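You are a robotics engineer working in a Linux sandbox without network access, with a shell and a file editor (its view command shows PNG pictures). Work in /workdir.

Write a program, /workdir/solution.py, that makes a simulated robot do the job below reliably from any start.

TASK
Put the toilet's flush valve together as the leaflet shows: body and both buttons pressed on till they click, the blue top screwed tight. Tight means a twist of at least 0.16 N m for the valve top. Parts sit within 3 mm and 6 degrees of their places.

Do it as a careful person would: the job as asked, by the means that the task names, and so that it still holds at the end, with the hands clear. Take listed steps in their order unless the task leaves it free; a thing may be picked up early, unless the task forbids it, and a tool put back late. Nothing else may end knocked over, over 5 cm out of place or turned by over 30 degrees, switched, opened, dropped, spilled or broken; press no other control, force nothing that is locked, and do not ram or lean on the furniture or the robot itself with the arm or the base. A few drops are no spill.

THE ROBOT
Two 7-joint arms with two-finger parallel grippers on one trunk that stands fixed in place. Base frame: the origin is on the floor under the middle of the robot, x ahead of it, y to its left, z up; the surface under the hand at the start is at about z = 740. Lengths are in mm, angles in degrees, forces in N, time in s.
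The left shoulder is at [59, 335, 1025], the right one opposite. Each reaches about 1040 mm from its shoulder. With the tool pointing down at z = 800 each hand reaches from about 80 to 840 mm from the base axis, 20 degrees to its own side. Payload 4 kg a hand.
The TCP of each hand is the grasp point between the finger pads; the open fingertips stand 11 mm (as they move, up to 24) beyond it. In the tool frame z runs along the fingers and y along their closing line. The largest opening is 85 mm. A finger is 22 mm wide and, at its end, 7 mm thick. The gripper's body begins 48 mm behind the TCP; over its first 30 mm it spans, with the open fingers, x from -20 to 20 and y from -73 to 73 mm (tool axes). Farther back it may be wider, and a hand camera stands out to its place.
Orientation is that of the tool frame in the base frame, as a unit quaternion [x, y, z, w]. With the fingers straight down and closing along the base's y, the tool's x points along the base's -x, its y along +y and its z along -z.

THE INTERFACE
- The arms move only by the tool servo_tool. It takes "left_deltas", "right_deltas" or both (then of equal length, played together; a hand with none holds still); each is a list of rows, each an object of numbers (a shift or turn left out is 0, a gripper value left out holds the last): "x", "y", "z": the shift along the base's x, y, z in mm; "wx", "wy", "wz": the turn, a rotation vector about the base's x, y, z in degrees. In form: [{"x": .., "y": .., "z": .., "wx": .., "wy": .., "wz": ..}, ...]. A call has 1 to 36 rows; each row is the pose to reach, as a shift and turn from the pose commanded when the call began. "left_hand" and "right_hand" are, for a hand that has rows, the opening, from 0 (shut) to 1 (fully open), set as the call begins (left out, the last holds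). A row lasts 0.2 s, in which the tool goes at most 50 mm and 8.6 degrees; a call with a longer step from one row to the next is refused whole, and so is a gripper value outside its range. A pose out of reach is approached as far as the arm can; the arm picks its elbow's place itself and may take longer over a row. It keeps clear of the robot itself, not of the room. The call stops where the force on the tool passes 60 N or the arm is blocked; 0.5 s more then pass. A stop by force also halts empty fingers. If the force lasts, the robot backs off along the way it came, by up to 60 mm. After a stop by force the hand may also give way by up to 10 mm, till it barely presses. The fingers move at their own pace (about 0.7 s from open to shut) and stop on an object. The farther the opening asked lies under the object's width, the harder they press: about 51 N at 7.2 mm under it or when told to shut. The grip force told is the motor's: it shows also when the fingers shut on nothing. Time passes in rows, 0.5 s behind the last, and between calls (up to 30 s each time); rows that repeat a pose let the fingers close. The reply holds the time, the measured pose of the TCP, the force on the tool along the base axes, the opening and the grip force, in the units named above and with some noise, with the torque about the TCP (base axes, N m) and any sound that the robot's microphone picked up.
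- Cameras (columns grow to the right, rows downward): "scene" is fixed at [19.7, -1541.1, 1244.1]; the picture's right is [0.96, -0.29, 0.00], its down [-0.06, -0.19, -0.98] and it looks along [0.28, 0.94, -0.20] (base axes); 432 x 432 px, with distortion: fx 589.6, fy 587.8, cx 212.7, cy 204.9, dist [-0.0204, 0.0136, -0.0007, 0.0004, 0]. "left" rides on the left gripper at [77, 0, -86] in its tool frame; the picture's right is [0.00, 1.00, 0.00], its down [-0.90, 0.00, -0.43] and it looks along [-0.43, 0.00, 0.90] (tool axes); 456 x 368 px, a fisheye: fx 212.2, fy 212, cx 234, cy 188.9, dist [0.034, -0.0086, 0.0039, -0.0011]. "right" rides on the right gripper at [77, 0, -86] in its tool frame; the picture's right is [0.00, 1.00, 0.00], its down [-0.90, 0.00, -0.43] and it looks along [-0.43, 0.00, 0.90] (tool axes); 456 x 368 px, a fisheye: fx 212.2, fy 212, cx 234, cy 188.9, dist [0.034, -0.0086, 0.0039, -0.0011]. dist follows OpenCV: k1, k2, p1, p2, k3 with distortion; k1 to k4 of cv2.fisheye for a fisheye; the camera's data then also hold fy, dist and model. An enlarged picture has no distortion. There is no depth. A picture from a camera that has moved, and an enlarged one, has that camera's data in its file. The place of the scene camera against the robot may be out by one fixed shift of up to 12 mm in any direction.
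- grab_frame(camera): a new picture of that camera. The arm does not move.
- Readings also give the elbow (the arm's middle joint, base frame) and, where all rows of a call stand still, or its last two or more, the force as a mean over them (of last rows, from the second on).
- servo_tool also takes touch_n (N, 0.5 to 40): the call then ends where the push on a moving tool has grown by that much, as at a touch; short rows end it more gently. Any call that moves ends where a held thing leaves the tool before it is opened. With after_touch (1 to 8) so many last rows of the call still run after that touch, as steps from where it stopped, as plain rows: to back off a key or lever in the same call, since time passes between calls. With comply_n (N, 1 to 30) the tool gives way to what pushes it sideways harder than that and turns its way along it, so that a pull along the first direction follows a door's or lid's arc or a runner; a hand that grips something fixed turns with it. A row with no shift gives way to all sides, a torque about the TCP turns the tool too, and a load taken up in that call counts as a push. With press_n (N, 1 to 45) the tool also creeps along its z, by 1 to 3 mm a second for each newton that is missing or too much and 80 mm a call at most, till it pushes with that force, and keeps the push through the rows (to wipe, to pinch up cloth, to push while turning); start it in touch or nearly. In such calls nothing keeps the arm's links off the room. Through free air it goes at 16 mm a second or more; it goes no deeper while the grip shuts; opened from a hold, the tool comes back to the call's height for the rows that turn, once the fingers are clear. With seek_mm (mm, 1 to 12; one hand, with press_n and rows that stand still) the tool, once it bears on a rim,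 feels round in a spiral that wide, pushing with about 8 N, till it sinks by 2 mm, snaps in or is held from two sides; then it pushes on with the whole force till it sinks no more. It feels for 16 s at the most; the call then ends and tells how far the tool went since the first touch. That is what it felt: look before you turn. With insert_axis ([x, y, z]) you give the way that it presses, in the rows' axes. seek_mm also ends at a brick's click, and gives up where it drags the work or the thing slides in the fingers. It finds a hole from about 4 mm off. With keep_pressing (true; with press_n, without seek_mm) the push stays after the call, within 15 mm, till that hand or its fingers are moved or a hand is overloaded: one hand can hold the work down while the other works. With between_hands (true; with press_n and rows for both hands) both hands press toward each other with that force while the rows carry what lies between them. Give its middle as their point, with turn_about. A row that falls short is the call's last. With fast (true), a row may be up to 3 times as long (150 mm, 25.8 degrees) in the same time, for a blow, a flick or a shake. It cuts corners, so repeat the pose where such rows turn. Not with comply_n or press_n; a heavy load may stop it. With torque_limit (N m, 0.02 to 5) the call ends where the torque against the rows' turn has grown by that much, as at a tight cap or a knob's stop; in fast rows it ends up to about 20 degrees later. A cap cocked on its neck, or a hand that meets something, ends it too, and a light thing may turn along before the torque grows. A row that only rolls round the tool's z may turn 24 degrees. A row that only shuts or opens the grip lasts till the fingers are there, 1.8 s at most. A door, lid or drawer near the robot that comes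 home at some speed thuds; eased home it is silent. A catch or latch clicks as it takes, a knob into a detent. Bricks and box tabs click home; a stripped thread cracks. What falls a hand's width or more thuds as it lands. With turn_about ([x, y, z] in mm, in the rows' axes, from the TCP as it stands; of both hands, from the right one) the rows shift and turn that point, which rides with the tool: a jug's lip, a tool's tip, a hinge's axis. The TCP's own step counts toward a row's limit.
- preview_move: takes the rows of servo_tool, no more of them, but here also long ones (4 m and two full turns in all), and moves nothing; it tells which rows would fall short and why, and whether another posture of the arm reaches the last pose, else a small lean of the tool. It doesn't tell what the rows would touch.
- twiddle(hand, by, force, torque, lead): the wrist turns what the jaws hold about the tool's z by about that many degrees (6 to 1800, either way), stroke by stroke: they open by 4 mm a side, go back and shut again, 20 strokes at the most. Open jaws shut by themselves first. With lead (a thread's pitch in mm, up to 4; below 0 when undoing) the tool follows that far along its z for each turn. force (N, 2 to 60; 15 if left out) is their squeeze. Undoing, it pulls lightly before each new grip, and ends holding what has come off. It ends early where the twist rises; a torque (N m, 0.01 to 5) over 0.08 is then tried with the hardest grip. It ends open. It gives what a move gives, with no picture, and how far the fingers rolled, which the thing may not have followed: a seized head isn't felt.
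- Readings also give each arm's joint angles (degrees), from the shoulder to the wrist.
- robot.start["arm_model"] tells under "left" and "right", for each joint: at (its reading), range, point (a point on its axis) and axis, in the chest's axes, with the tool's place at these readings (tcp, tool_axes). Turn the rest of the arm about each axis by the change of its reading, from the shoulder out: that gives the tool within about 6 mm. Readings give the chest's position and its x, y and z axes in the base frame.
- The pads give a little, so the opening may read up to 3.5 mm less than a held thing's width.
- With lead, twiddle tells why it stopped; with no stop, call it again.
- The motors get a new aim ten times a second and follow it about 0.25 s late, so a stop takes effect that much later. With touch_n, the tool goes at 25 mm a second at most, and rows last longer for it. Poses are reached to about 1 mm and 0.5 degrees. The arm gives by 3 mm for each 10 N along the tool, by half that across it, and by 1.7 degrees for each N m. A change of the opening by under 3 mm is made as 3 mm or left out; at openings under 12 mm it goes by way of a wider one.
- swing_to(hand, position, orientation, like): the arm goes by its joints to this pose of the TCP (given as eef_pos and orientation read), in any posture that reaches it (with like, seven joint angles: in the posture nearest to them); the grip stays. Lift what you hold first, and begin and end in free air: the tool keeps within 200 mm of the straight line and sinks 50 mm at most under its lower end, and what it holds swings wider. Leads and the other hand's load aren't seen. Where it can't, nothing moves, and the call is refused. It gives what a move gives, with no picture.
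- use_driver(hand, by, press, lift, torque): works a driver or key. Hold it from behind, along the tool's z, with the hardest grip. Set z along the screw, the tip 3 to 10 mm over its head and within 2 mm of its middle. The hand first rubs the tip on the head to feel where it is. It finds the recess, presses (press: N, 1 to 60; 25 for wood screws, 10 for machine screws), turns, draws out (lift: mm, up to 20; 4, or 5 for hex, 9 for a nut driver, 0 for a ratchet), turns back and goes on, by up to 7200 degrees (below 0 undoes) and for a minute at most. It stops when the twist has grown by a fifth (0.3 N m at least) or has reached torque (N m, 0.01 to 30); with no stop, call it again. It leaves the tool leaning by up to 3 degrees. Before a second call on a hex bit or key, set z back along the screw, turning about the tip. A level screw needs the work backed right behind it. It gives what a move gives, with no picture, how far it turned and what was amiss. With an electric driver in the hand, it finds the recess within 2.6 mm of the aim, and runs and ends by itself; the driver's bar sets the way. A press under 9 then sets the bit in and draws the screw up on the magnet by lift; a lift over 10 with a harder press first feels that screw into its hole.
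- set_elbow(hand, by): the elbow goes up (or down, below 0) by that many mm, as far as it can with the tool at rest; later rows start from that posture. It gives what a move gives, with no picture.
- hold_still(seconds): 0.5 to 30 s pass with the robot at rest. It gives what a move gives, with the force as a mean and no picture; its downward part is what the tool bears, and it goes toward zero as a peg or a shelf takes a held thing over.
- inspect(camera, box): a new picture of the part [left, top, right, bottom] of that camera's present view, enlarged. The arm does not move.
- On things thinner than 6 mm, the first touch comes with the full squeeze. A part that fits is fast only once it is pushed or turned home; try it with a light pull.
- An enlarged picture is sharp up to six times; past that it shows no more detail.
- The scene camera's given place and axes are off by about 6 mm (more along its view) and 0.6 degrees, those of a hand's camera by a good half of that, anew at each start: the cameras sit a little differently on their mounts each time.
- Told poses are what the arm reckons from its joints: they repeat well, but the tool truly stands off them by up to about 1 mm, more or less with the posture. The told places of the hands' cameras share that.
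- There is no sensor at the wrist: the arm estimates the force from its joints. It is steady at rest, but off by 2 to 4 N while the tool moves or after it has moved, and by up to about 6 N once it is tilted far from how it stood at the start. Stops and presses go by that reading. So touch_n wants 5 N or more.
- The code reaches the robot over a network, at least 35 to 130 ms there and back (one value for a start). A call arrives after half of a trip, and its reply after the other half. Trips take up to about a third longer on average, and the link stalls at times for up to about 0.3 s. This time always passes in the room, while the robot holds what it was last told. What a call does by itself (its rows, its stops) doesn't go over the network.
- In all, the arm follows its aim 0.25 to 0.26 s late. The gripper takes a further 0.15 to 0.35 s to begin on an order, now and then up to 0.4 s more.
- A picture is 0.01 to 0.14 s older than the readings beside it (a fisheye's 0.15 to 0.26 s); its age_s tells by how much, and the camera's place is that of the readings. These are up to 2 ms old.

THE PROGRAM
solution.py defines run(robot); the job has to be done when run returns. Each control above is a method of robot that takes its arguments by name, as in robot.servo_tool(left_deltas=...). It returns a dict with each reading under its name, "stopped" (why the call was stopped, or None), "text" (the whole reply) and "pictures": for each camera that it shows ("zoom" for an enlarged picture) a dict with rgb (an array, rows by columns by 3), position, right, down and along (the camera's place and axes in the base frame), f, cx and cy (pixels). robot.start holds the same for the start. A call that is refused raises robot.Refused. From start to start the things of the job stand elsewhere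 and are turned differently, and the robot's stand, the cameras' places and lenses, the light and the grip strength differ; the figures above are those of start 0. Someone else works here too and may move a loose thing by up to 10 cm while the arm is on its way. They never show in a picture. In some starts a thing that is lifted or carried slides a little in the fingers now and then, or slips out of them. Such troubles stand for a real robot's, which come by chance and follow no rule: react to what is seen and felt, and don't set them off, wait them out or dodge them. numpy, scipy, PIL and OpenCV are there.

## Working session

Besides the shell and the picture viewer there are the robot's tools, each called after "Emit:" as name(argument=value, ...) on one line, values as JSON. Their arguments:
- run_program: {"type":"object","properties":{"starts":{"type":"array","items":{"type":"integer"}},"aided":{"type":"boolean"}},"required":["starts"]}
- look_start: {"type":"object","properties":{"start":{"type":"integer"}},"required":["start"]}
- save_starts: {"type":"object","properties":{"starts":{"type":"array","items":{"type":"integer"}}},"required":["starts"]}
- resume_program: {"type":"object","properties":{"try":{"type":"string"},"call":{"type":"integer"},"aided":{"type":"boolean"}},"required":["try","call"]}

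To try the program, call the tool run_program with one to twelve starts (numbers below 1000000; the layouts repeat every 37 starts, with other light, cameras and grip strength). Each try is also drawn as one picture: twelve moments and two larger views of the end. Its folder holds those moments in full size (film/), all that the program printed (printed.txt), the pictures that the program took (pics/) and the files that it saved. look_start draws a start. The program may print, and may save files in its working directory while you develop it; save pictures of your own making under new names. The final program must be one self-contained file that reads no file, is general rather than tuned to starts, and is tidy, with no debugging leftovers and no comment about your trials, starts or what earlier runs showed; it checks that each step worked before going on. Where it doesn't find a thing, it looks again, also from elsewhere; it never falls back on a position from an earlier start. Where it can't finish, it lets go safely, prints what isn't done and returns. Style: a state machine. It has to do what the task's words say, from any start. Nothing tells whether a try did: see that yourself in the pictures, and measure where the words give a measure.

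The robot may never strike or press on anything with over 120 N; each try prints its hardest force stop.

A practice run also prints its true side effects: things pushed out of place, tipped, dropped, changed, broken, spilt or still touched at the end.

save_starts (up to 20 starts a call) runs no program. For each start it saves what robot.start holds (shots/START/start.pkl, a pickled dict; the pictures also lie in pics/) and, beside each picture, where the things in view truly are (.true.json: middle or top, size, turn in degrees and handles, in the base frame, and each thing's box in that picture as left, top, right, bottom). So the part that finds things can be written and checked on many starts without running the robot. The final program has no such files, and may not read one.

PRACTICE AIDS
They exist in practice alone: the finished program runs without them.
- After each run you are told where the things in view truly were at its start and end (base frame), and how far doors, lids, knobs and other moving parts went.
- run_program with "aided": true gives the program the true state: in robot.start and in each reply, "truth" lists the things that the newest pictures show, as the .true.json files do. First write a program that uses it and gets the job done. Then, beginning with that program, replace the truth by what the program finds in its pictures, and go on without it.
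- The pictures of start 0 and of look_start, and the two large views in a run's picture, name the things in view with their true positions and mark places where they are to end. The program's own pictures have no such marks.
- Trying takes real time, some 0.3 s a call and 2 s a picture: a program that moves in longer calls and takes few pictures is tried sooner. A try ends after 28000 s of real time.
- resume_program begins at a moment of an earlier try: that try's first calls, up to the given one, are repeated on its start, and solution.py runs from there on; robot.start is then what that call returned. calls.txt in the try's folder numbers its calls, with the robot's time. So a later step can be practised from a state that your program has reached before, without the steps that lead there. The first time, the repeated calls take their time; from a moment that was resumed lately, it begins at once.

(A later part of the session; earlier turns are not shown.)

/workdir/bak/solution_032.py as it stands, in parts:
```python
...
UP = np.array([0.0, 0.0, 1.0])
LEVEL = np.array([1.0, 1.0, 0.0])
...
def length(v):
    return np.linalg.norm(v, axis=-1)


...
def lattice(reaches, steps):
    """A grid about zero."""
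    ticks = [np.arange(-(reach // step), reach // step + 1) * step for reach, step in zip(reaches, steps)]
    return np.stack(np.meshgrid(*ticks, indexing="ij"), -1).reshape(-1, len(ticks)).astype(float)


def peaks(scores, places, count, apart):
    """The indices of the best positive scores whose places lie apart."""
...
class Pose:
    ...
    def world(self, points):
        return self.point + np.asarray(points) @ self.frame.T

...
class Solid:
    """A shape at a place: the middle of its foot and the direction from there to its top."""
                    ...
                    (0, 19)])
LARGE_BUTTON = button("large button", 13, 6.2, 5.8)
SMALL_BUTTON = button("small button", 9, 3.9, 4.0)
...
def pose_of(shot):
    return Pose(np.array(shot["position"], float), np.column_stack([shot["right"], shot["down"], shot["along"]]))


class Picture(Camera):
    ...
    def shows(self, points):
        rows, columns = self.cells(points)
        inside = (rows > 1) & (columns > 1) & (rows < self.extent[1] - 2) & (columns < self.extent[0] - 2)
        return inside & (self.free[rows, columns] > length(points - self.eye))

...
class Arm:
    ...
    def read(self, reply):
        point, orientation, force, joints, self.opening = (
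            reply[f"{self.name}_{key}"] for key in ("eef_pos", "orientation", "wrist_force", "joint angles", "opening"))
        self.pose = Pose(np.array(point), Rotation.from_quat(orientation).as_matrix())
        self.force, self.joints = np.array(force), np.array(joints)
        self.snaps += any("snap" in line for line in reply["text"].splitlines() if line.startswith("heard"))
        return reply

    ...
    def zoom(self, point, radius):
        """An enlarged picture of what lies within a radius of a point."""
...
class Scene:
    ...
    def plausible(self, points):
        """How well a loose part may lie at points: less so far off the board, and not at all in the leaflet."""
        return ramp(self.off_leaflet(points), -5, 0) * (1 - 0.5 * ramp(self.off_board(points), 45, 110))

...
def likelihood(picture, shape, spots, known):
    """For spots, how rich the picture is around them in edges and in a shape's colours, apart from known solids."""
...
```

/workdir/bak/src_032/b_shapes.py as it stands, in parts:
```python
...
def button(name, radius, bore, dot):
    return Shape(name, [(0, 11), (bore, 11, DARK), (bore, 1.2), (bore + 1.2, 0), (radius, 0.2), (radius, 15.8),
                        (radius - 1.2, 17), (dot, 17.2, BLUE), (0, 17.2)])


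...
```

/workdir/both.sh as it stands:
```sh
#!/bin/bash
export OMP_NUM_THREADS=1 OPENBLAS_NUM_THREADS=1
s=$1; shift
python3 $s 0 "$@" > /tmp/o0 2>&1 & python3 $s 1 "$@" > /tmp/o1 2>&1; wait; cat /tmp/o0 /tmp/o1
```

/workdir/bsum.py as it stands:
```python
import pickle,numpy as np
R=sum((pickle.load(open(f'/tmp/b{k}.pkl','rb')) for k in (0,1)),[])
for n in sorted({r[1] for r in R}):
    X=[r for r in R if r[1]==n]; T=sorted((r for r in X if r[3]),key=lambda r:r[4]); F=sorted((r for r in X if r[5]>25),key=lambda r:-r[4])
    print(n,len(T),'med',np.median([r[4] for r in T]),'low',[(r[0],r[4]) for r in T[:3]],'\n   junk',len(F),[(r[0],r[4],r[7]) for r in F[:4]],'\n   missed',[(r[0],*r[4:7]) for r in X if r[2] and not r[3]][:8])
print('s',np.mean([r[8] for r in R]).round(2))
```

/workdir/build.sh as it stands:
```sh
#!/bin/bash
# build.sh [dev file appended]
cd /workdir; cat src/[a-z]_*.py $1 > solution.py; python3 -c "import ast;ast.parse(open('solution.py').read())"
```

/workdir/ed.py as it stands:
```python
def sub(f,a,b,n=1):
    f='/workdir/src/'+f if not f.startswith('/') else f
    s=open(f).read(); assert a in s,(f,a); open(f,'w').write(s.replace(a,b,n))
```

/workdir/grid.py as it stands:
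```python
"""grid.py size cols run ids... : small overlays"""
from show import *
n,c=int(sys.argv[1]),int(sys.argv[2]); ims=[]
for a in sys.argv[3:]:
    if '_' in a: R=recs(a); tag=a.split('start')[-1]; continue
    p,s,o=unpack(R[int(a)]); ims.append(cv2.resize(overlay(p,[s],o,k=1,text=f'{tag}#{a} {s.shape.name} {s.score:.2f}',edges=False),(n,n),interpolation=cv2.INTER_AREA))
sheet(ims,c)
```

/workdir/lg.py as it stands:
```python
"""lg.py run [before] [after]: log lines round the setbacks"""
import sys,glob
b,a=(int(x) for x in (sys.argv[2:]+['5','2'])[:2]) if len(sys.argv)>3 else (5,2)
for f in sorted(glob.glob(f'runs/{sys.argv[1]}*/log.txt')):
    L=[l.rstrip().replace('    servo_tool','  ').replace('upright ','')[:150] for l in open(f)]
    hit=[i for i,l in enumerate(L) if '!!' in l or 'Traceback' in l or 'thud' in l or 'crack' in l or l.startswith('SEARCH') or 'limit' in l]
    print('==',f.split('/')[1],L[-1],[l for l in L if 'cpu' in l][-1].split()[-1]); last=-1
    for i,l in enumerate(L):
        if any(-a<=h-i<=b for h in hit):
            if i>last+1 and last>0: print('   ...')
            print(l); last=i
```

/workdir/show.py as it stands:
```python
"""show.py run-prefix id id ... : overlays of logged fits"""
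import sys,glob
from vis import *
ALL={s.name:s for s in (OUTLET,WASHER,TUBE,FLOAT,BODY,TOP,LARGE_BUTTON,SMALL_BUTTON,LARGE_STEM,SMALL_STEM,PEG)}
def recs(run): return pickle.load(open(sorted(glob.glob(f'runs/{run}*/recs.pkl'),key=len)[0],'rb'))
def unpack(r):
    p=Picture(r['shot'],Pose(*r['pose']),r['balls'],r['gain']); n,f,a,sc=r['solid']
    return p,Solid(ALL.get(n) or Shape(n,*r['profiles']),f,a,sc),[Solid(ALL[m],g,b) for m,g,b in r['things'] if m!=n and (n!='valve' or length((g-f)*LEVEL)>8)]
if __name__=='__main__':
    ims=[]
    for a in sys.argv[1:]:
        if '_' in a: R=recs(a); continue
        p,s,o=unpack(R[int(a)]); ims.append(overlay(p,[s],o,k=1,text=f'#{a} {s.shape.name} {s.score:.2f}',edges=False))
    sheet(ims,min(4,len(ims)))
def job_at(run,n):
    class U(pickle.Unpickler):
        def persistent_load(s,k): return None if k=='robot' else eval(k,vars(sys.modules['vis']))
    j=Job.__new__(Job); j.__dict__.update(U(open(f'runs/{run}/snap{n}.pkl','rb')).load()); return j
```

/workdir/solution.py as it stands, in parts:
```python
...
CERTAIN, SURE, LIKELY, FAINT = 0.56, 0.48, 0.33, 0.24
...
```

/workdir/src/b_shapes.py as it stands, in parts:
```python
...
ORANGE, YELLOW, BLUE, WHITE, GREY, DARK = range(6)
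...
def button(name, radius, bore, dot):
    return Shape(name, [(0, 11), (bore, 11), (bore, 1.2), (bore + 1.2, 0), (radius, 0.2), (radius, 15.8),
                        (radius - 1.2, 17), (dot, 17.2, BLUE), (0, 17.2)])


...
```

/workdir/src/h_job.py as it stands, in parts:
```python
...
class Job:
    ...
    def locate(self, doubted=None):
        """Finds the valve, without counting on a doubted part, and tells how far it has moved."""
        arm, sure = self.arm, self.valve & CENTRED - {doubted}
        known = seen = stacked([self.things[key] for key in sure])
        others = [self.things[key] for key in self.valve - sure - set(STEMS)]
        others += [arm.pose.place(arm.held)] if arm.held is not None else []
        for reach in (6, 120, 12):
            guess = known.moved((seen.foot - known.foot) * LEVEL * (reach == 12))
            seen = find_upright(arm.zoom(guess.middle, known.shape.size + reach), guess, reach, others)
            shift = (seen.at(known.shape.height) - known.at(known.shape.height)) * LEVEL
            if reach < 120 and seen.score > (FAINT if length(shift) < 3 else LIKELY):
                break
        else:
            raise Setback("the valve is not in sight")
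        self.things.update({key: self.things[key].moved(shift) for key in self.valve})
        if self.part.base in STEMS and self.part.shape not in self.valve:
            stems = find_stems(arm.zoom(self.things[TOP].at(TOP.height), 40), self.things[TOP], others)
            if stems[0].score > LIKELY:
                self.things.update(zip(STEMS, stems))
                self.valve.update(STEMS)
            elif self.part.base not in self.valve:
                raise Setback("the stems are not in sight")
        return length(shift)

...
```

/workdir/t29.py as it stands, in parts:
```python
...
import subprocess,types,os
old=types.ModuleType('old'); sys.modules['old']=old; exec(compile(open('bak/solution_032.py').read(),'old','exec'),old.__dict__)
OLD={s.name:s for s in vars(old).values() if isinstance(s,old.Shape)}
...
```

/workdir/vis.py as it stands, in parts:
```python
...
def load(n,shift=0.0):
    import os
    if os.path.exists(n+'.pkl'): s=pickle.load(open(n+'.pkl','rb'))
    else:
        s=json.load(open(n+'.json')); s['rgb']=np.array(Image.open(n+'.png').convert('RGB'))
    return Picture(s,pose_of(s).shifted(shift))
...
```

```bash
cd /workdir && cat > t32.py <<'E'
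"""rank of the true button among likelihood peaks, in all overview pictures of logged runs, old and new paint"""
from show import *
import types,os
old=types.ModuleType('old'); sys.modules['old']=old; exec(compile(open('bak/solution_032.py').read(),'old','exec'),old.__dict__)
out=[]
for k,d in enumerate(sorted(glob.glob('runs/02[4-9]_*/snap0.pkl')+glob.glob('runs/03*/snap0.pkl'))):
    if k%2!=int(sys.argv[1]): continue
    run=d.split('/')[1]; R=recs(run); sc=job_at(run,0).scene
    T={}
    for r in R[:45]:
        if r['truth']: T.setdefault(r['solid'][0],r['truth'])
    known=[Solid(ALL[n],f,a) for n,f,a in next((r for r in R if r['solid'][0]=='large button'),R[0])['things'] if 'button' not in n]
    cnt=0
    for f in sorted(glob.glob(f'runs/{run}/pics/*zoom.json')):
        j=json.load(open(f))
        if j['f']>420 or j['position'][2]<950: continue
        cnt+=1
        if cnt>(14 if '3001' in run else 2): break
        p=load(f[:-5]); ground=sc.board.world(lattice([260,440,0],[4,4,1]))
        for sh,so in ((SMALL_BUTTON,old.SMALL_BUTTON),(LARGE_BUTTON,old.LARGE_BUTTON)):
            if sh.name not in T: continue
            c=np.array(T[sh.name]['centre'])
            if not p.shows(c[None])[0]: continue
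            spots=ground+sh.height/2*UP; ranks=[]
            for x in (so,sh):
                s=likelihood(p,x,spots,known); s*=(s>.1)*sc.plausible(spots)**2
                pk=spots[peaks(s,spots,12,1.2*sh.size)]; e=length((pk-c)*LEVEL)
                ranks.append(int(np.argmax(e<sh.size+6)) if (e<sh.size+6).any() else 99)
            out.append((run[1:].replace('_start','/'),os.path.basename(f)[:3],sh.name[0],T[sh.name]['tilt'],*ranks))
print(len(out),[sum(r[k]<4 for r in out) for k in (4,5)],[sum(r[k]<2 for r in out) for k in (4,5)],[r for r in out if max(r[4:])>3])
E
./both.sh t32.py
```

```text
24 [17, 18] [14, 15] [('31/112', '021', 'l', 0, 4, 3), ('33/3001', '045', 's', 90, 99, 99), ('33/3001', '045', 'l', 32, 4, 9), ('33/3001', '101', 's', 90, 99, 99), ('33/3001', '102', 's', 90, 8, 10), ('33/3001', '104', 's', 90, 99, 99), ('33/3001', '105', 's', 90, 99, 99)]
12 [12, 12] [10, 8] []
```

```bash
cd /workdir && grep -n "def zoom" -A22 src/e_arm.py; python3 - <<'E'
import glob,json
print([(f[-13:-10],round(j['f']),round(j['position'][2])) for f in sorted(glob.glob('runs/033_start3001/pics/*zoom.json'))[:120] for j in [json.load(open(f))] if j['f']<700])
E
```

```text
218:    def zoom(self, point, radius):
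219-        """An enlarged picture of what lies within a radius of a point."""
220-        camera = Camera(self.lens, Pose(self.pose.world(self.mount.point + self.mount_error),
221-                                        self.pose.frame @ self.mount.frame))
222-        half = np.clip(camera.focal[0] * np.arctan(radius / length(point - camera.eye)), 38, 170)
223-        middle = np.clip(camera.project(point), half, camera.extent - half)
224-        box = np.rint([*middle - half, *middle + half]).astype(int).tolist()
225-        return self.picture(self.robot.inspect(camera=self.name, box=box)["pictures"]["zoom"])
226-
227-    def calibrate(self):
228-        """Measures where the camera truly sits, from where it sees the finger pads, until that is sure."""
229-        if self.mount_score < 0.75:
230-            self.grip(50)
231-            score, shift = find_pads(self.zoom(self.pose.world([0, 0, 5]), 45), self.pose, self.opening)
232-            if score > max(self.mount_score, 0.5):
233-                self.mount_score, self.mount_error = score, self.mount_error - shift @ self.pose.frame
[('009', 538, 1082), ('012', 280, 1082), ('015', 615, 1082), ('017', 250, 1082), ('018', 532, 1082), ('020', 441, 1082), ('021', 591, 1082), ('022', 228, 1082), ('023', 250, 1082), ('025', 617, 1082), ('026', 583, 1082), ('027', 612, 1082), ('028', 269, 1082), ('032', 635, 1082), ('043', 528, 1081), ('045', 284, 1081), ('047', 460, 1081), ('051', 627, 1081), ('053', 536, 1081), ('066', 548, 942), ('085', 698, 969), ('096', 499, 997), ('000', 645, 1043), ('002', 673, 1043), ('003', 499, 1043), ('006', 281, 1043), ('016', 281, 1044), ('027', 281, 1044), ('028', 550, 1044), ('029', 593, 1044), ('034', 281, 1044), ('044', 281, 1044), ('104', 652, 1007), ('051', 280, 1043), ('058', 280, 1043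), ('060', 579, 1043), ('062', 565, 1043), ('065', 281, 1043), ('067', 550, 1043), ('068', 542, 1043), ('072', 281, 1043), ('084', 285, 1041), ('095', 284, 1042), ('107', 281, 1043), ('116', 285, 1042), ('123', 286, 1041), ('125', 656, 1041)]
```

```bash
cd /workdir && sed -i "s/if j\['f'\]>420 or/if not 277<j['f']<288 or/; s/for f in sorted(glob.glob(f'runs\/{run}\/pics\/\*zoom.json')):/for f in sorted(glob.glob(f'runs\/{run}\/pics\/*zoom.json'),key=lambda f:(len(f),f)):/; s/(14 if '3001' in run else 2)/(24 if '3001' in run else 2)/; s/os.path.basename(f)\[:3\]/os.path.basename(f)[:-10]/" t32.py && ./both.sh t32.py
```

```text
33 [18, 18] [14, 11] [('25/41', '039', 's', 90, 99, 99), ('25/41', '039', 'l', 32, 3, 10), ('26/78', '043', 's', 90, 99, 99), ('26/78', '043', 'l', 32, 0, 10), ('33/3001', '045', 's', 90, 99, 99), ('33/3001', '045', 'l', 32, 4, 9), ('33/3001', '236', 's', 90, 99, 99), ('33/3001', '247', 's', 90, 99, 99), ('33/3001', '257', 's', 90, 99, 99), ('33/3001', '279', 's', 90, 99, 99), ('33/3001', '286', 's', 90, 10, 3), ('33/3001', '301', 's', 90, 8, 9), ('33/3001', '318', 's', 90, 6, 3), ('33/3001', '432', 's', 90, 10, 5), ('33/3001', '432', 'l', 32, 99, 9), ('33/3001', '460', 's', 90, 99, 99), ('33/3001', '467', 's', 90, 99, 99)]
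15 [11, 8] [10, 6] [('24/9', '045', 's', 0, 99, 99), ('24/9', '279', 's', 0, 4, 99), ('26/91', '043', 's', 0, 1, 6), ('31/103', '048', 's', 0, 3, 7), ('31/103', '048', 'l', 0, 0, 5), ('33/35', '333', 's', 0, 99, 99), ('33/5013', '037', 'l', 0, 5, 6)]
```

```bash
cd /workdir && python3 - <<'E'
from ed import sub
sub('b_shapes.py','(bore, 11), (bore, 1.2)','(bore, 11, DARK), (bore, 1.2)')
E
timeout 570 ./both.sh bench.py; python3 bsum.py | cut -c1-330
```

```text
body 76 med 0.74 low [('24/9#39', 0.49), ('21/18#35', 0.52), ('25/55#38', 0.55)] 
   junk 41 [('21/16#66', 0.56, 96), ('21/16#67', 0.38, 96), ('33/35#52', 0.33, -28), ('21/16#73', 0.28, 108)] 
   missed [('21/16#56', 0.35, 18, 179), ('31/103#29', 0.33, 12, 91), ('33/35#18', 0.31, 13, 90)]
float 62 med 0.85 low [('26/78#32', 0.49), ('24/12#31', 0.69), ('21/18#0', 0.71)] 
   junk 1 [('33/5013#32', 0.03, -36)] 
   missed []
large button 66 med 0.74 low [('24/12#12', 0.17), ('25/55#78', 0.33), ('25/55#74', 0.36)] 
   junk 60 [('33/4012#13', 0.38, -40), ('20/5#24', 0.35, -91), ('20/3#7', 0.35, 127), ('21/18#82', 0.35, 18)] 
   missed [('21/12#8', 0.11, 7, 173), ('33/35#22', 0.27, 8, 43)]
outlet 42 med 0.65 low [('33/3001#6', 0.41), ('21/12#2', 0.52), ('20/5#4', 0.53)] 
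   junk 5 [('21/16#4', 0.22, 154), ('33/4012#6', 0.12, 71), ('25/44#4', 0.1, 50), ('33/4012#7', 0.09, -35)] 
   missed []
small button 101 med 0.69 low [('20/4#12', 0.14), ('21/10#101', 0.27), ('24/9#84', 0.3)] 
   junk 281 [('21/10#60', 0.45, 190), ('21/10#78', 0.43, 116), ('33/3001#18', 0.43, -140), ('33/3001#414', 0.43, 54)] 
   missed [('21/18#6', 0.21, 1, 180), ('24/9#20', 0.3, 2, 180), ('26/92#11', 0.22, 1, 179), ('33/5013#11', 0.24, 2, 179), ('24/9#23', 0.24, 5, 171), ('25/55#12', 0.21, 1, 179), ('33/35#15', 0.23, 6, 34)]
top 60 med 0.69 low [('33/4012#18', 0.58), ('26/91#17', 0.6), ('20/38#39', 0.62)] 
   junk 13 [('26/78#4', 0.3, 191), ('26/78#3', 0.27, 191), ('31/112#2', 0.26, -18), ('21/16#3', 0.22, -15)] 
   missed []
tube 69 med 0.78 low [('21/12#25', 0.48), ('24/12#19', 0.52), ('21/12#23', 0.55)] 
   junk 91 [('31/103#25', 0.45, 44), ('20/3#3', 0.4, 82), ('31/103#11', 0.37, 47), ('31/66#11', 0.37, 49)] 
   missed [('21/12#30', 0.24, 58, 94), ('21/12#15', 0.54, 9, 64)]
washer 69 med 0.86 low [('21/12#1', 0.5), ('33/3001#1', 0.63), ('33/4012#1', 0.64)] 
   junk 0 [] 
   missed []
s 1.06
```

```bash
cd /workdir && ./build.sh dev_log.py && python3 -c "print([(n,n%37) for n in (3001,3038,3004,8018,9000,12345,20018,54321)])"; awk 'length>120' src/*.py
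```

```text
[(3001, 4), (3038, 4), (3004, 7), (8018, 26), (9000, 9), (12345, 24), (20018, 1), (54321, 5)]
```

Emit:
run_program(starts=[3001,3038,3004,8018,9000,12345,20018,54321], aided=true)

```text
start 3001: the program ran to its end; ended at 579 s after 326 calls; force stops 0; side effects: none; picture: runs/034_start3001/film.png
truly, at the start (base frame, mm): valve outlet middle [440.0, 135.0, 784.0], turned 147.0 degrees; outlet washer middle [389.0, 237.0, 759.0], turned -91.0 degrees; lift tube middle [558.0, 227.0, 790.0], turned 139.0 degrees; ring float middle [421.0, 332.0, 765.0], turned -91.0 degrees; valve body middle [580.0, 59.0, 777.0], turned 40.0 degrees; valve top middle [539.0, -116.0, 762.0], turned 149.0 degrees; large flush button middle [298.0, -117.0, 754.0], turned -19.0 degrees; small flush button middle [298.0, 132.0, 749.0], turned -87.0 degrees; flush valve board middle [456.0, 116.0, 752.0], turned -91.0 degrees; flush valve leaflet middle [785.0, -37.0, 873.0], turned -82.0 degrees
truly, at the end (base frame, mm): valve outlet middle [449.0, 136.0, 784.0], turned 136.0 degrees; outlet washer middle [449.0, 136.0, 781.0], turned -108.0 degrees; lift tube middle [449.0, 136.0, 826.0], turned 116.0 degrees; ring float middle [449.0, 136.0, 805.0], turned -90.0 degrees; valve body middle [449.0, 136.0, 818.0], turned 50.0 degrees; valve top middle [449.0, 136.0, 875.0], turned 144.0 degrees; large flush button middle [458.0, 128.0, 888.0], turned -30.0 degrees; small flush button middle [436.0, 145.0, 888.0], turned 163.0 degrees
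truly, parts that move: brown carton back wall turns from 90 (shut) to 0 (open) degrees: 178 at the start, 178 to 178 on the way, 178 at the end; brown carton right top flap turns from 90 (shut) to 0 (open) degrees: -0 at the start, -0 to -0 on the way, -0 at the end; brown carton back top flap turns from 90 (shut) to 0 (open) degrees: 0 at the start, 0 to 0 on the way, 0 at the end
float, inserting: it did not come to rest at its place
small button, inserting: it has shifted in the fingers
The valve is assembled.

start 3038: the program ran to its end; ended at 539 s after 317 calls; force stops 0; side effects: none; picture: runs/034_start3038/film.png
truly, at the start (base frame, mm): valve outlet middle [440.0, 135.0, 784.0], turned 147.0 degrees; outlet washer middle [389.0, 237.0, 759.0], turned -91.0 degrees; lift tube middle [558.0, 227.0, 790.0], turned 139.0 degrees; ring float middle [421.0, 332.0, 765.0], turned -91.0 degrees; valve body middle [580.0, 59.0, 777.0], turned 40.0 degrees; valve top middle [539.0, -116.0, 762.0], turned 149.0 degrees; large flush button middle [298.0, -117.0, 754.0], turned -19.0 degrees; small flush button middle [298.0, 132.0, 749.0], turned -87.0 degrees; flush valve board middle [456.0, 116.0, 752.0], turned -91.0 degrees; flush valve leaflet middle [785.0, -37.0, 873.0], turned -82.0 degrees
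truly, at the end (base frame, mm): valve outlet middle [445.0, 135.0, 784.0], turned 148.0 degrees; outlet washer middle [444.0, 135.0, 781.0], turned -96.0 degrees; lift tube middle [445.0, 135.0, 826.0], turned 119.0 degrees; ring float middle [444.0, 135.0, 805.0], turned -95.0 degrees; valve body middle [445.0, 135.0, 818.0], turned 57.0 degrees; valve top middle [445.0, 135.0, 875.0], turned 155.0 degrees; large flush button middle [456.0, 130.0, 888.0], turned -14.0 degrees; small flush button middle [430.0, 142.0, 888.0], turned -78.0 degrees
float, inserting: the left arm was stopped on its way
top, picking up: it is not where it was
The valve is assembled.

start 3004: the program ran to its end; ended at 523 s after 301 calls; force stops 0; side effects: none; picture: runs/034_start3004/film.png
truly, at the start (base frame, mm): valve outlet middle [592.0, 73.0, 784.0], turned -147.0 degrees; outlet washer middle [485.0, 165.0, 759.0], turned -90.0 degrees; lift tube middle [422.0, -14.0, 790.0], turned -88.0 degrees; ring float middle [515.0, 260.0, 765.0], turned -90.0 degrees; valve body middle [658.0, -127.0, 777.0], turned -152.0 degrees; valve top middle [536.0, -210.0, 762.0], turned -158.0 degrees; large flush button middle [553.0, 182.0, 757.0], turned 71.0 degrees; small flush button middle [395.0, -188.0, 749.0], turned -90.0 degrees; flush valve board middle [555.0, 45.0, 752.0], turned -90.0 degrees; flush valve leaflet middle [878.0, -90.0, 873.0], turned -90.0 degrees
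truly, at the end (base frame, mm): valve outlet middle [596.0, 77.0, 784.0], turned -145.0 degrees; outlet washer middle [596.0, 77.0, 781.0], turned -95.0 degrees; lift tube middle [596.0, 77.0, 826.0], turned -99.0 degrees; ring float middle [597.0, 77.0, 805.0], turned -167.0 degrees; valve body middle [596.0, 77.0, 818.0], turned -55.0 degrees; valve top middle [596.0, 77.0, 875.0], turned -154.0 degrees; large flush button middle [606.0, 82.0, 888.0], turned 95.0 degrees; small flush button middle [581.0, 70.0, 888.0], turned 98.0 degrees
top, picking up: it is not where it was
The valve is assembled.

start 8018: the program ran to its end; ended at 462 s after 274 calls; force stops 0; side effects: none; picture: runs/034_start8018/film.png
truly, at the start (base frame, mm): valve outlet middle [530.0, -140.0, 784.0], turned -88.0 degrees; outlet washer middle [431.0, -24.0, 759.0], turned -88.0 degrees; lift tube middle [604.0, -37.0, 790.0], turned -42.0 degrees; ring float middle [457.0, 72.0, 765.0], turned -88.0 degrees; valve body middle [416.0, -179.0, 777.0], turned 6.0 degrees; valve top middle [518.0, -237.0, 762.0], turned -90.0 degrees; large flush button middle [656.0, -101.0, 754.0], turned -105.0 degrees; small flush button middle [604.0, -133.0, 756.0], turned -109.0 degrees; flush valve board middle [505.0, -141.0, 752.0], turned -88.0 degrees; flush valve leaflet middle [803.0, -195.0, 873.0], turned -88.0 degrees
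truly, at the end (base frame, mm): valve outlet middle [531.0, -140.0, 784.0], turned -89.0 degrees; outlet washer middle [532.0, -140.0, 781.0], turned -83.0 degrees; lift tube middle [531.0, -141.0, 826.0], turned -46.0 degrees; ring float middle [532.0, -140.0, 805.0], turned -84.0 degrees; valve body middle [531.0, -140.0, 818.0], turned -101.0 degrees; valve top middle [531.0, -140.0, 875.0], turned -86.0 degrees; large flush button middle [530.0, -128.0, 888.0], turned -168.0 degrees; small flush button middle [532.0, -156.0, 888.0], turned -114.0 degrees
truly, parts that move: brown carton right top flap turns from 90 (shut) to 0 (open) degrees: -0 at the start, -0 to -0 on the way, -0 at the end; brown carton back top flap turns from 90 (shut) to 0 (open) degrees: 0 at the start, 0 to 0 on the way, 0 at the end; brown carton front top flap turns from 90 (shut) to 0 (open) degrees: 0 at the start, 0 to 0 on the way, 0 at the end
The valve is assembled.

start 9000: the program ran to its end; ended at 590 s after 370 calls; force stops 0; side effects: none; picture: runs/034_start9000/film.png
truly, at the start (base frame, mm): valve outlet middle [593.0, -66.0, 784.0], turned 93.0 degrees; outlet washer middle [485.0, 115.0, 759.0], turned -90.0 degrees; lift tube middle [571.0, 74.0, 790.0], turned -4.0 degrees; ring float middle [515.0, 210.0, 765.0], turned -90.0 degrees; valve body middle [475.0, -5.0, 777.0], turned -126.0 degrees; valve top middle [542.0, -157.0, 762.0], turned -78.0 degrees; large flush button middle [384.0, -65.0, 749.0], turned 101.0 degrees; small flush button middle [452.0, -326.0, 749.0], turned -105.0 degrees; flush valve board middle [555.0, -5.0, 752.0], turned -90.0 degrees
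truly, at the end (base frame, mm): valve outlet middle [596.0, -63.0, 784.0], turned 95.0 degrees; outlet washer middle [596.0, -63.0, 781.0], turned -87.0 degrees; lift tube middle [596.0, -63.0, 826.0], turned -4.0 degrees; ring float middle [596.0, -63.0, 805.0], turned -82.0 degrees; valve body middle [596.0, -63.0, 818.0], turned 58.0 degrees; valve top middle [596.0, -63.0, 875.0], turned -82.0 degrees; large flush button middle [594.0, -51.0, 888.0], turned 157.0 degrees; small flush button middle [598.0, -79.0, 888.0], turned -109.0 degrees
The valve is assembled.

start 12345: the program ran to its end; ended at 537 s after 320 calls; force stops 0; side effects: none; picture: runs/034_start12345/film.png
truly, at the start (base frame, mm): valve outlet middle [448.0, 81.0, 784.0], turned -46.0 degrees; outlet washer middle [369.0, 175.0, 759.0], turned -89.0 degrees; lift tube middle [636.0, -53.0, 754.0], turned 95.0 degrees; ring float middle [396.0, 271.0, 765.0], turned -89.0 degrees; valve body middle [562.0, 195.0, 777.0], turned -79.0 degrees; valve top middle [339.0, 49.0, 762.0], turned -27.0 degrees; large flush button middle [455.0, -164.0, 756.0], turned -31.0 degrees; small flush button middle [301.0, 125.0, 757.0], turned 179.0 degrees; flush valve board middle [441.0, 57.0, 752.0], turned -89.0 degrees; flush valve leaflet middle [779.0, -118.0, 873.0], turned -93.0 degrees
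truly, at the end (base frame, mm): valve outlet middle [451.0, 79.0, 784.0], turned -50.0 degrees; outlet washer middle [450.0, 79.0, 781.0], turned -87.0 degrees; lift tube middle [450.0, 80.0, 826.0], turned -149.0 degrees; ring float middle [450.0, 80.0, 805.0], turned -93.0 degrees; valve body middle [451.0, 79.0, 818.0], turned 93.0 degrees; valve top middle [451.0, 79.0, 875.0], turned -31.0 degrees; large flush button middle [440.0, 86.0, 888.0], turned -24.0 degrees; small flush button middle [464.0, 71.0, 888.0], turned 173.0 degrees
truly, parts that move: brown carton back wall turns from 90 (shut) to 0 (open) degrees: 178 at the start, 178 to 178 on the way, 178 at the end
float, picking up: it is not where it was
The valve is assembled.

start 20018: the program ran to its end; ended at 498 s after 298 calls; force stops 0; side effects: none; picture: runs/034_start20018/film.png
truly, at the start (base frame, mm): valve outlet middle [534.0, -158.0, 784.0], turned 43.0 degrees; outlet washer middle [494.0, 24.0, 759.0], turned -92.0 degrees; lift tube middle [427.0, -105.0, 790.0], turned -77.0 degrees; ring float middle [527.0, 118.0, 765.0], turned -92.0 degrees; valve body middle [691.0, -7.0, 777.0], turned 95.0 degrees; valve top middle [564.0, -365.0, 762.0], turned -134.0 degrees; large flush button middle [696.0, -213.0, 756.0], turned 113.0 degrees; small flush button middle [552.0, 30.0, 756.0], turned 76.0 degrees; flush valve board middle [560.0, -98.0, 752.0], turned -92.0 degrees
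truly, at the end (base frame, mm): valve outlet middle [537.0, -163.0, 784.0], turned 39.0 degrees; outlet washer middle [537.0, -163.0, 781.0], turned -96.0 degrees; lift tube middle [537.0, -164.0, 826.0], turned -84.0 degrees; ring float middle [537.0, -163.0, 805.0], turned -85.0 degrees; valve body middle [537.0, -163.0, 818.0], turned -75.0 degrees; valve top middle [537.0, -163.0, 875.0], turned -130.0 degrees; large flush button middle [545.0, -154.0, 888.0], turned 133.0 degrees; small flush button middle [527.0, -175.0, 888.0], turned 129.0 degrees
truly, parts that move: brown carton right top flap turns from 90 (shut) to 0 (open) degrees: -0 at the start, -0 to -0 on the way, -0 at the end; brown carton back top flap turns from 90 (shut) to 0 (open) degrees: 0 at the start, 0 to 0 on the way, 0 at the end; brown carton front top flap turns from 90 (shut) to 0 (open) degrees: 0 at the start, 0 to 0 on the way, 0 at the end
body, picking up: it is not where it was
The valve is assembled.

start 54321: the program ran to its end; ended at 453 s after 281 calls; force stops 0; side effects: none; picture: runs/034_start54321/film.png
truly, at the start (base frame, mm): valve outlet middle [497.0, -41.0, 784.0], turned -32.0 degrees; outlet washer middle [449.0, 64.0, 759.0], turned -93.0 degrees; lift tube middle [602.0, -2.0, 790.0], turned -54.0 degrees; ring float middle [483.0, 158.0, 765.0], turned -93.0 degrees; valve body middle [616.0, -290.0, 777.0], turned 52.0 degrees; valve top middle [357.0, -175.0, 762.0], turned 115.0 degrees; large flush button middle [377.0, -300.0, 756.0], turned 36.0 degrees; small flush button middle [565.0, -154.0, 756.0], turned -74.0 degrees; flush valve board middle [513.0, -59.0, 752.0], turned -93.0 degrees; flush valve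 leaflet middle [812.0, -231.0, 873.0], turned -87.0 degrees
truly, at the end (base frame, mm): valve outlet middle [495.0, -40.0, 784.0], turned -35.0 degrees; outlet washer middle [495.0, -40.0, 781.0], turned -100.0 degrees; lift tube middle [495.0, -40.0, 826.0], turned -64.0 degrees; ring float middle [495.0, -41.0, 805.0], turned -100.0 degrees; valve body middle [495.0, -40.0, 818.0], turned -112.0 degrees; valve top middle [495.0, -40.0, 875.0], turned 118.0 degrees; large flush button middle [501.0, -50.0, 888.0], turned 41.0 degrees; small flush button middle [488.0, -26.0, 888.0], turned -80.0 degrees
truly, parts that move: brown carton right top flap turns from 90 (shut) to 0 (open) degrees: -0 at the start, -0 to -0 on the way, -0 at the end; brown carton back top flap turns from 90 (shut) to 0 (open) degrees: 0 at the start, 0 to 0 on the way, 0 at the end; brown carton front top flap turns from 90 (shut) to 0 (open) degrees: 0 at the start, 0 to 0 on the way, 0 at the end
The valve is assembled.
```

```bash
cd /workdir && cp -r src bak/src_034 && python3 lg.py 034 4 2 | cut -c1-150 | head -130
```

```text
== 034_start12345 end t 536.9 cpu=81
CHOOSE float t=178 cpu=57
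PICK float t=178 cpu=58 left lean 0 h 26 d 12
    swing_to r  [473.1,-462.2,1068.2] F [1.0,1.0,-1.0] op 31.7 0.1
  #32 loose float 0.04 [392.0,282.0,776.0] err [48.2,-12.6,11.0] tilt 54.3/0
  !! it is not where it was snap 2
RECOVER float t=190 cpu=58
CHOOSE float t=193 cpu=58
SEARCH float t=193 cpu=58
  #33 loose float 0.86 [346.0,295.0,764.0] err [1.7,0.2,-0.7] tilt 0.4/0
CHOOSE float t=194 cpu=59
== 034_start20018 end t 497.9 cpu=86
  mounts [(np.float64(0.86), '[-1.9,0.1,5.2]', '[1.08,0.99,0.93]'), (np.float64(0.96), '[-4.6,2.4,6.2]', '[1.12,0.98,0.91]')] board [558.4,-98.5,748.0
CHOOSE body t=55 cpu=52
PICK body t=55 cpu=52 left lean -60 h 82 d 14
  #31 loose body 0.25 [672.0,-0.0,776.0] err [49.0,9.0,-0.7] tilt 89.8/90
  !! it is not where it was snap 0
RECOVER body t=81 cpu=53
CHOOSE body t=84 cpu=53
SEARCH body t=84 cpu=53
  #32 loose body 0.81 [622.0,-8.0,776.0] err [-1.5,0.9,-1.0] tilt 90.0/90
CHOOSE body t=86 cpu=55
== 034_start3001 end t 579.0 cpu=92
  #37 load float 1.00 [438.0,137.0,899.0] err [-0.7,1.2,-1.0] tilt 0.3/0
   l touch was asked; the commanded [438.7,136.6,896.9] F [2.0,-2.0,1.0] op 43.2 21.0
   l it sank and bears again, or is [439.0,138.1,844.1] F [-0.0,1.0,3.0] op 43.2 21.2
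   l touch was asked; the commanded [439.5,138.0,844.2] F [2.0,-0.0,-1.0] op 43.2 20.9
  !! it did not come to rest at its place snap 0
RECOVER float t=158 cpu=45
INSERT float t=160 cpu=45
   ...
CHECK top t=420 cpu=57
  #56 valve 0.63 [447.0,137.0,811.0] err [-0.6,1.4,0.6]
  #57 top 0.64 [447.0,137.0,870.0] err [-0.7,0.6,0.5] tilt 1.1/0
CHOOSE small button t=420 cpu=57
SEARCH small button t=420 cpu=57
  #58 loose small button 0.66 [298.0,133.0,748.0] err [0.3,1.4,-0.7] tilt 90.7/90
CHOOSE small button t=424 cpu=59
   ...
  #63 valve 0.49 [449.0,137.0,813.0] err [0.7,0.8,-0.9]
  #64 large stem 0.33 [461.0,133.0,885.0]
  #65 small stem 0.06 [430.0,143.0,885.0]
  #66 load small button 1.00 [434.0,141.0,914.0] err [-0.2,0.1,-0.2] tilt 0.1/1
  !! it has shifted in the fingers snap 1
RECOVER small button t=463 cpu=75
INSERT small button t=466 cpu=75
== 034_start3004 end t 522.7 cpu=75
  #44 valve 0.71 [590.0,74.0,811.0] err [-1.1,-0.1,-0.2]
CHOOSE top t=215 cpu=57
PICK top t=215 cpu=57 right lean 0 h 12 d 8
  #45 loose top 0.02 [544.0,-195.0,757.0] err [-18.0,-46.6,-0.3] tilt 0.1/0
  !! it is not where it was snap 0
RECOVER top t=222 cpu=58
CHOOSE top t=226 cpu=58
SEARCH top t=226 cpu=58
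  #46 loose top 0.71 [573.0,-124.0,758.0] err [0.8,-0.1,1.1] tilt 0.2/0
CHOOSE top t=227 cpu=59
== 034_start3038 end t 539.0 cpu=91
PICK float t=124 cpu=42 left lean 0 h 26 d 12
  #34 loose float 0.92 [421.0,332.0,764.0] err [-0.3,-0.3,-0.7] tilt 0.5/0
   l  [420.6,332.1,783.8] F [2.0,1.0,4.0] op 43.0 17.4
INSERT float t=136 cpu=42
   l the held thing left the tool;  heard: thud [415.9,214.2,918.6] F [2.0,-0.0,-0.0] op 39.9 0.1
  !! the left arm was stopped on its way snap 0
RECOVER float t=138 cpu=42
CHECK float t=140 cpu=42
  #35 valve 0.76 [445.0,136.0,808.0] err [-1.1,0.1,-0.5]
  #36 float 0.14 [444.0,133.0,798.0] err [33.7,-157.2,32.9] tilt 0.4/0
  #37 loose float 0.18 [449.0,119.0,881.0] err [38.7,-170.9,115.8] tilt 0.1/0
CHOOSE float t=141 cpu=46
SEARCH float t=141 cpu=46
  #38 loose float 0.80 [409.0,291.0,764.0] err [-0.5,0.9,-0.7] tilt 0.4/0
CHOOSE float t=146 cpu=47
   ...
  #50 valve 0.51 [445.0,135.0,810.0] err [-1.4,0.0,-0.3]
CHOOSE top t=230 cpu=54
PICK top t=230 cpu=54 left lean 0 h 12 d 8
  #51 loose top 0.05 [530.0,-114.0,779.0] err [26.3,-58.1,18.2] tilt 79.7/0
  !! it is not where it was snap 1
RECOVER top t=235 cpu=55
CHOOSE top t=238 cpu=55
SEARCH top t=238 cpu=55
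    swing_to l  [472.5,462.9,1068.7] F [1.0,2.0,-1.0] op 76.6 0.0
  #52 loose top 0.87 [511.0,-55.0,757.0] err [1.7,-0.1,0.1] tilt 0.7/0
   ...
CHECK top t=408 cpu=60
  #60 valve 0.73 [444.0,136.0,810.0] err [-0.3,0.3,0.3]
  #61 top 0.74 [444.0,136.0,870.0] err [-0.1,-0.3,-0.1] tilt 0.0/0
CHOOSE small button t=408 cpu=60
SEARCH small button t=408 cpu=60
  #62 loose small button 0.65 [298.0,131.0,748.0] err [-0.1,-0.7,-0.7] tilt 91.1/90
CHOOSE small button t=412 cpu=62
== 034_start54321 end t 452.8 cpu=69
== 034_start8018 end t 462.4 cpu=71
== 034_start9000 end t 590.2 cpu=104
CHECK washer t=98 cpu=49
  #33 valve 0.68 [594.0,-63.0,784.0] err [1.0,-0.2,0.3]
  #34 washer 0.84 [593.0,-64.0,781.0] err [0.4,0.1,-0.4] tilt 0.9/0
CHOOSE tube t=98 cpu=50
SEARCH tube t=98 cpu=50
  #35 loose tube 0.25 [360.0,116.0,757.0] err [-211.2,41.6,-33.0] tilt 90.7/0
  #36 loose tube 0.25 [367.0,30.0,755.0] err [-203.7,-44.4,-35.0] tilt 95.2/0
   ...
CHECK top t=394 cpu=70
  #63 valve 0.72 [592.0,-63.0,810.0] err [-1.8,0.9,-0.1]
  #64 top 0.71 [593.0,-63.0,869.0] err [-1.2,0.9,-0.7] tilt 0.6/0
CHOOSE small button t=394 cpu=70
SEARCH small button t=394 cpu=70
  #65 loose small button 0.00 [564.0,54.0,757.0] err [112.2,380.0,7.6] tilt 0.0/0
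  #66 loose small button 0.27 [379.0,-60.0,752.0] err [-72.6,265.9,2.6] tilt 24.9/0
```

```bash
cd /workdir && grep -n -A16 "#37 load float" runs/034_start3001/log.txt | cut -c1-140; grep -n -B8 -A16 "#66 load" runs/034_start3001/log.txt | cut -c1-140; sed -n '/^class Arm/,$p' src/e_arm.py | sed -n '30,135p'; python3 grid.py 330 4 034_start3001 63 64 65 66
```

```text
60:  #37 load float 1.00 [438.0,137.0,899.0] err [-0.7,1.2,-1.0] tilt 0.3/0
61-    servo_tool l touch was asked; the commanded [438.7,136.6,896.9] F [2.0,-2.0,1.0] op 43.2 21.0
62-    servo_tool l it sank and bears again, or is [439.0,138.1,844.1] F [-0.0,1.0,3.0] op 43.2 21.2
63-    servo_tool l touch was asked; the commanded [439.5,138.0,844.2] F [2.0,-0.0,-1.0] op 43.2 20.9
64-  !! it did not come to rest at its place snap 0
65-RECOVER float t=158 cpu=45 
66-INSERT float t=160 cpu=45 
67-  #38 upright valve 0.62 [440.0,137.0,808.0] err [0.6,0.7,-0.0]
68-  #39 load float 1.00 [441.0,137.0,899.0] err [-0.6,1.6,-1.1] tilt 0.2/1
69-    servo_tool l touch was asked; the commanded [441.1,136.6,901.5] F [-1.0,-1.0,0.0] op 43.2 20.9
70-    servo_tool l touch was asked; the commanded [440.1,133.8,822.6] F [1.0,-1.0,2.0] op 43.2 21.2
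71-CHECK float t=193 cpu=45 
72-  #40 upright valve 0.58 [442.0,135.0,808.0] err [-0.2,1.8,-0.5]
73-  #41 upright float 0.76 [441.0,134.0,805.0] err [-0.3,0.9,-0.0] tilt 0.7/0
74-CHOOSE body t=193 cpu=46 
75-PICK body t=193 cpu=47 left lean -60 h 82 d 14
76-  #42 loose body 0.74 [578.0,65.0,777.0] err [-0.9,0.6,-0.3] tilt 89.3/90
124-CHOOSE small button t=428 cpu=59 
125-PICK small button t=428 cpu=67 right lean -75 h 11 d 4
126-  #62 loose small button 0.72 [299.0,132.0,748.0] err [0.6,0.4,-0.7] tilt 90.6/90
127-    servo_tool r  [291.0,131.6,768.0] F [-0.0,-0.0,1.0] op 17.6 27.4
128-INSERT small button t=452 cpu=69 
129-  #63 upright valve 0.49 [449.0,137.0,813.0] err [0.7,0.8,-0.9]
130-  #64 upright large stem 0.33 [461.0,133.0,885.0] 
131-  #65 upright small stem 0.06 [430.0,143.0,885.0] 
132:  #66 load small button 1.00 [434.0,141.0,914.0] err [-0.2,0.1,-0.2] tilt 0.1/1
133-  !! it has shifted in the fingers snap 1
134-RECOVER small button t=463 cpu=75 
135-INSERT small button t=466 cpu=75 
136-SET_DOWN small button t=466 cpu=79 
137-  #67 load small button 0.27 [506.0,-43.0,784.0] err [-2.7,3.0,-0.7] tilt 16.1/23
138-    servo_tool r touch was asked; the commanded [519.6,-59.0,776.0] F [-1.0,-2.0,0.0] op 17.6 26.9
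139-  #68 loose small button 0.83 [518.0,-55.0,756.0] err [1.4,0.3,0.1] tilt 0.6/0
140-CHOOSE small button t=481 cpu=81 
141-PICK small button t=481 cpu=82 right lean 0 h 11 d 7
142-  #69 loose small button 0.90 [518.0,-55.0,756.0] err [1.0,-0.1,0.2] tilt 0.7/0
143-    servo_tool r  [518.6,-55.6,775.5] F [1.0,-0.0,1.0] op 17.6 24.9
144-INSERT small button t=493 cpu=83 
145-  #70 upright valve 0.72 [449.0,136.0,814.0] err [0.9,0.0,-0.2]
146-  #71 upright large stem 0.78 [459.0,129.0,884.0] 
147-  #72 upright small stem 0.66 [436.0,146.0,883.0] 
148-  #73 load small button 1.00 [436.0,146.0,912.0] err [0.0,-0.8,-0.2] tilt 0.1/1
    def pinching(self):
        """Whether something keeps the fingers from the opening asked."""
        return self.opening > self.asked + 1.4

    def rows(self, path):
        return {f"{self.name}_deltas": [
            dict(zip(("x", "y", "z", "wx", "wy", "wz"),
                     map(float, [*pose.point - self.aim.point, *turn_between(self.aim.frame, pose.frame)])))
            for pose in path]}

    def servo(self, path, **options):
        """Plays one call's poses and tells why they were stopped, if they were."""
        stopped = self.read(self.robot.servo_tool(**self.rows(path), **options))["stopped"]
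        self.aim = self.pose if stopped else path[-1]
        if stopped and "left the tool" in stopped and self.held is None:
            return self.servo(path[np.argmin([self.pose.gap(pose) for pose in path]):], **options)
        return stopped

    def travel(self, path):
        """Follows a path through free air."""
        path = path + path[-1:]
        for start in range(0, len(path), 20):
            stretch = path[start:start + 20]
            if "fall short" in self.robot.preview_move(**self.rows(stretch))["text"]:
                raise Setback(f"the {self.name} arm cannot follow its path")
            if self.servo(stretch) or self.pose.gap(self.aim) > 12:
                self.aim = self.pose
                raise Setback(f"the {self.name} arm was stopped on its way")
        self.settle(0.3)

    def settle(self, share):
        """Brings the reckoned aim toward the measured pose, to which it is close whenever nothing is touched."""
        turned = rotation_of(share * turn_between(self.aim.frame, self.pose.frame))
        self.aim = Pose(self.aim.point + share * (self.pose.point - self.aim.point), turned @ self.aim.frame)

    def step(self, pose):
        """A short straight move into free air, which may begin in touch with something."""
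        if self.servo(self.aim.line(pose) + [pose]):
            raise Setback(f"the {self.name} hand was stopped")
        self.settle(1.0 if self.pose.gap(pose) > 3 else 0.0)

    def feel(self, pose, force=6.5):
        """Goes slowly and straight toward a pose, and tells whether it was stopped by a touch."""
        start, way = self.aim.point, unit(pose.point - self.aim.point)
        points = np.linspace(start, pose.point, int(length(pose.point - start) / 3) + 2)[1:]
        for first in range(0, len(points), 36):
            if self.servo([Pose(point, pose.frame) for point in points[first:first + 36]], touch_n=force):
                self.aim = Pose(start + (self.pose.point - start) @ way * way, pose.frame)
                return True
        return False

    def seek(self):
        """Feels round for the way down from a rim on which the load bears."""
        self.servo([self.aim] * 2, press_n=8, seek_mm=2.5, insert_axis=[0, 0, -1])
        self.aim = self.pose

    def push(self):
        """Presses along the tool, harder and harder and against its drift, until there is a click; then eases off."""
        start, snaps = Pose(self.pose.point, self.aim.frame), self.snaps
        for _ in range(20):
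            x, y, sunk = start.local(self.pose.point)
            pose = self.aim.shifted(start.frame @ [-0.7 * x, -0.7 * y, 3])
            if self.snaps > snaps or length(self.force) > 50 or sunk > 8 or self.servo([pose] * 3):
                break
        self.servo([Pose(point, start.frame) for point in np.linspace(self.aim.point, self.pose.point, 6)])

    def grip(self, opening):
        self.asked = float(np.clip(opening, 0, FULL_OPENING))
        self.servo([self.aim], **{f"{self.name}_hand": self.asked / FULL_OPENING})

    def pause(self):
        self.read(self.robot.hold_still(seconds=0.5))

    def screw(self, degrees, lead, torque):
        """Turns what lies between the fingers, and tells whether the twist rose to the torque."""
        reply = self.read(self.robot.twiddle(hand=self.name, by=degrees, lead=lead, torque=torque, force=20))
        self.aim, self.asked = self.pose, self.opening
        return "rose to the torque" in reply["text"]

    def swing(self, stance):
        self.read(self.robot.swing_to(hand=self.name, position=stance.pose.point.tolist(), like=stance.joints.tolist(),
                                      orientation=Rotation.from_matrix(stance.pose.frame).as_quat().tolist()))
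        self.aim = self.pose

    def picture(self, shot):
        balls = hand_balls(round(self.opening))
        return Picture(shot, pose_of(shot).shifted(self.pose.frame @ self.mount_error),
                       np.column_stack([self.pose.world(balls[:, :3]), balls[:, 3] + 0.5]), self.gain)

    def look(self):
        return self.picture(self.robot.grab_frame(camera=self.name)["pictures"][self.name])

    def zoom(self, point, radius):
        """An enlarged picture of what lies within a radius of a point."""
        camera = Camera(self.lens, Pose(self.pose.world(self.mount.point + self.mount_error),
                                        self.pose.frame @ self.mount.frame))
        half = np.clip(camera.focal[0] * np.arctan(radius / length(point - camera.eye)), 38, 170)
        middle = np.clip(camera.project(point), half, camera.extent - half)
        box = np.rint([*middle - half, *middle + half]).astype(int).tolist()
        return self.picture(self.robot.inspect(camera=self.name, box=box)["pictures"]["zoom"])

    def calibrate(self):
        """Measures where the camera truly sits, from where it sees the finger pads, until that is sure."""
        if self.mount_score < 0.75:
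            self.grip(50)
            score, shift = find_pads(self.zoom(self.pose.world([0, 0, 5]), 45), self.pose, self.opening)
```

View /workdir/m.png

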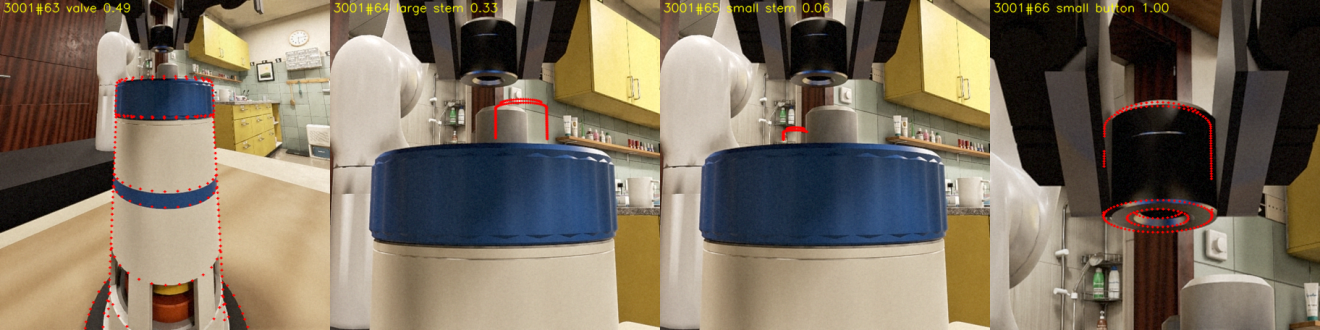

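```bash
cd /workdir && python3 - <<'E'
from ed import sub
sub('h_job.py','if stems[0].score > LIKELY:','if stems[0].score > SURE:')
E
python3 - <<'E'
import glob,pickle,numpy as np
S=[(round(float(r['solid'][3]),2),d.split('/')[1]) for d in glob.glob('runs/02[4-9]*/recs.pkl')+glob.glob('runs/03*/recs.pkl') for r in pickle.load(open(d,'rb')) if r['solid'][0]=='large stem']
print(len(S),sorted(S)[:10])
E
./build.sh && awk 'length>120' solution.py; python3 -m pyflakes solution.py 2>/dev/null; grep -n "open(\|pickle\|truth" solution.py; cp solution.py bak/solution_035.py; cp -r src bak/src_035; diff bak/solution_032.py solution.py | grep -c '^[<>]'
python3 - <<'E'
import random
random.seed(7)
L=random.sample(range(37),24)
N=[37*random.randrange(2000,27000)+l for l in L]
print(N[:12],L[:12]); print(N[12:],L[12:])
E
```

```text
146 [(0.0, '025_start41'), (0.08, '025_start44'), (0.09, '034_start3038'), (0.13, '025_start55'), (0.29, '026_start78'), (0.33, '026_start81'), (0.33, '034_start3001'), (0.38, '034_start3004'), (0.39, '033_start2005'), (0.59, '031_start112')]
52
[834703, 780820, 149024, 773673, 783923, 554932, 134099, 342046, 130463, 748896, 235462, 425121] [20, 9, 25, 3, 4, 6, 11, 18, 1, 16, 31, 28]
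[582160, 248875, 729552, 216807, 766166, 448017, 753263, 900861, 293148, 198945, 779124, 766539] [2, 13, 23, 24, 7, 21, 17, 22, 34, 33, 15, 10]
```

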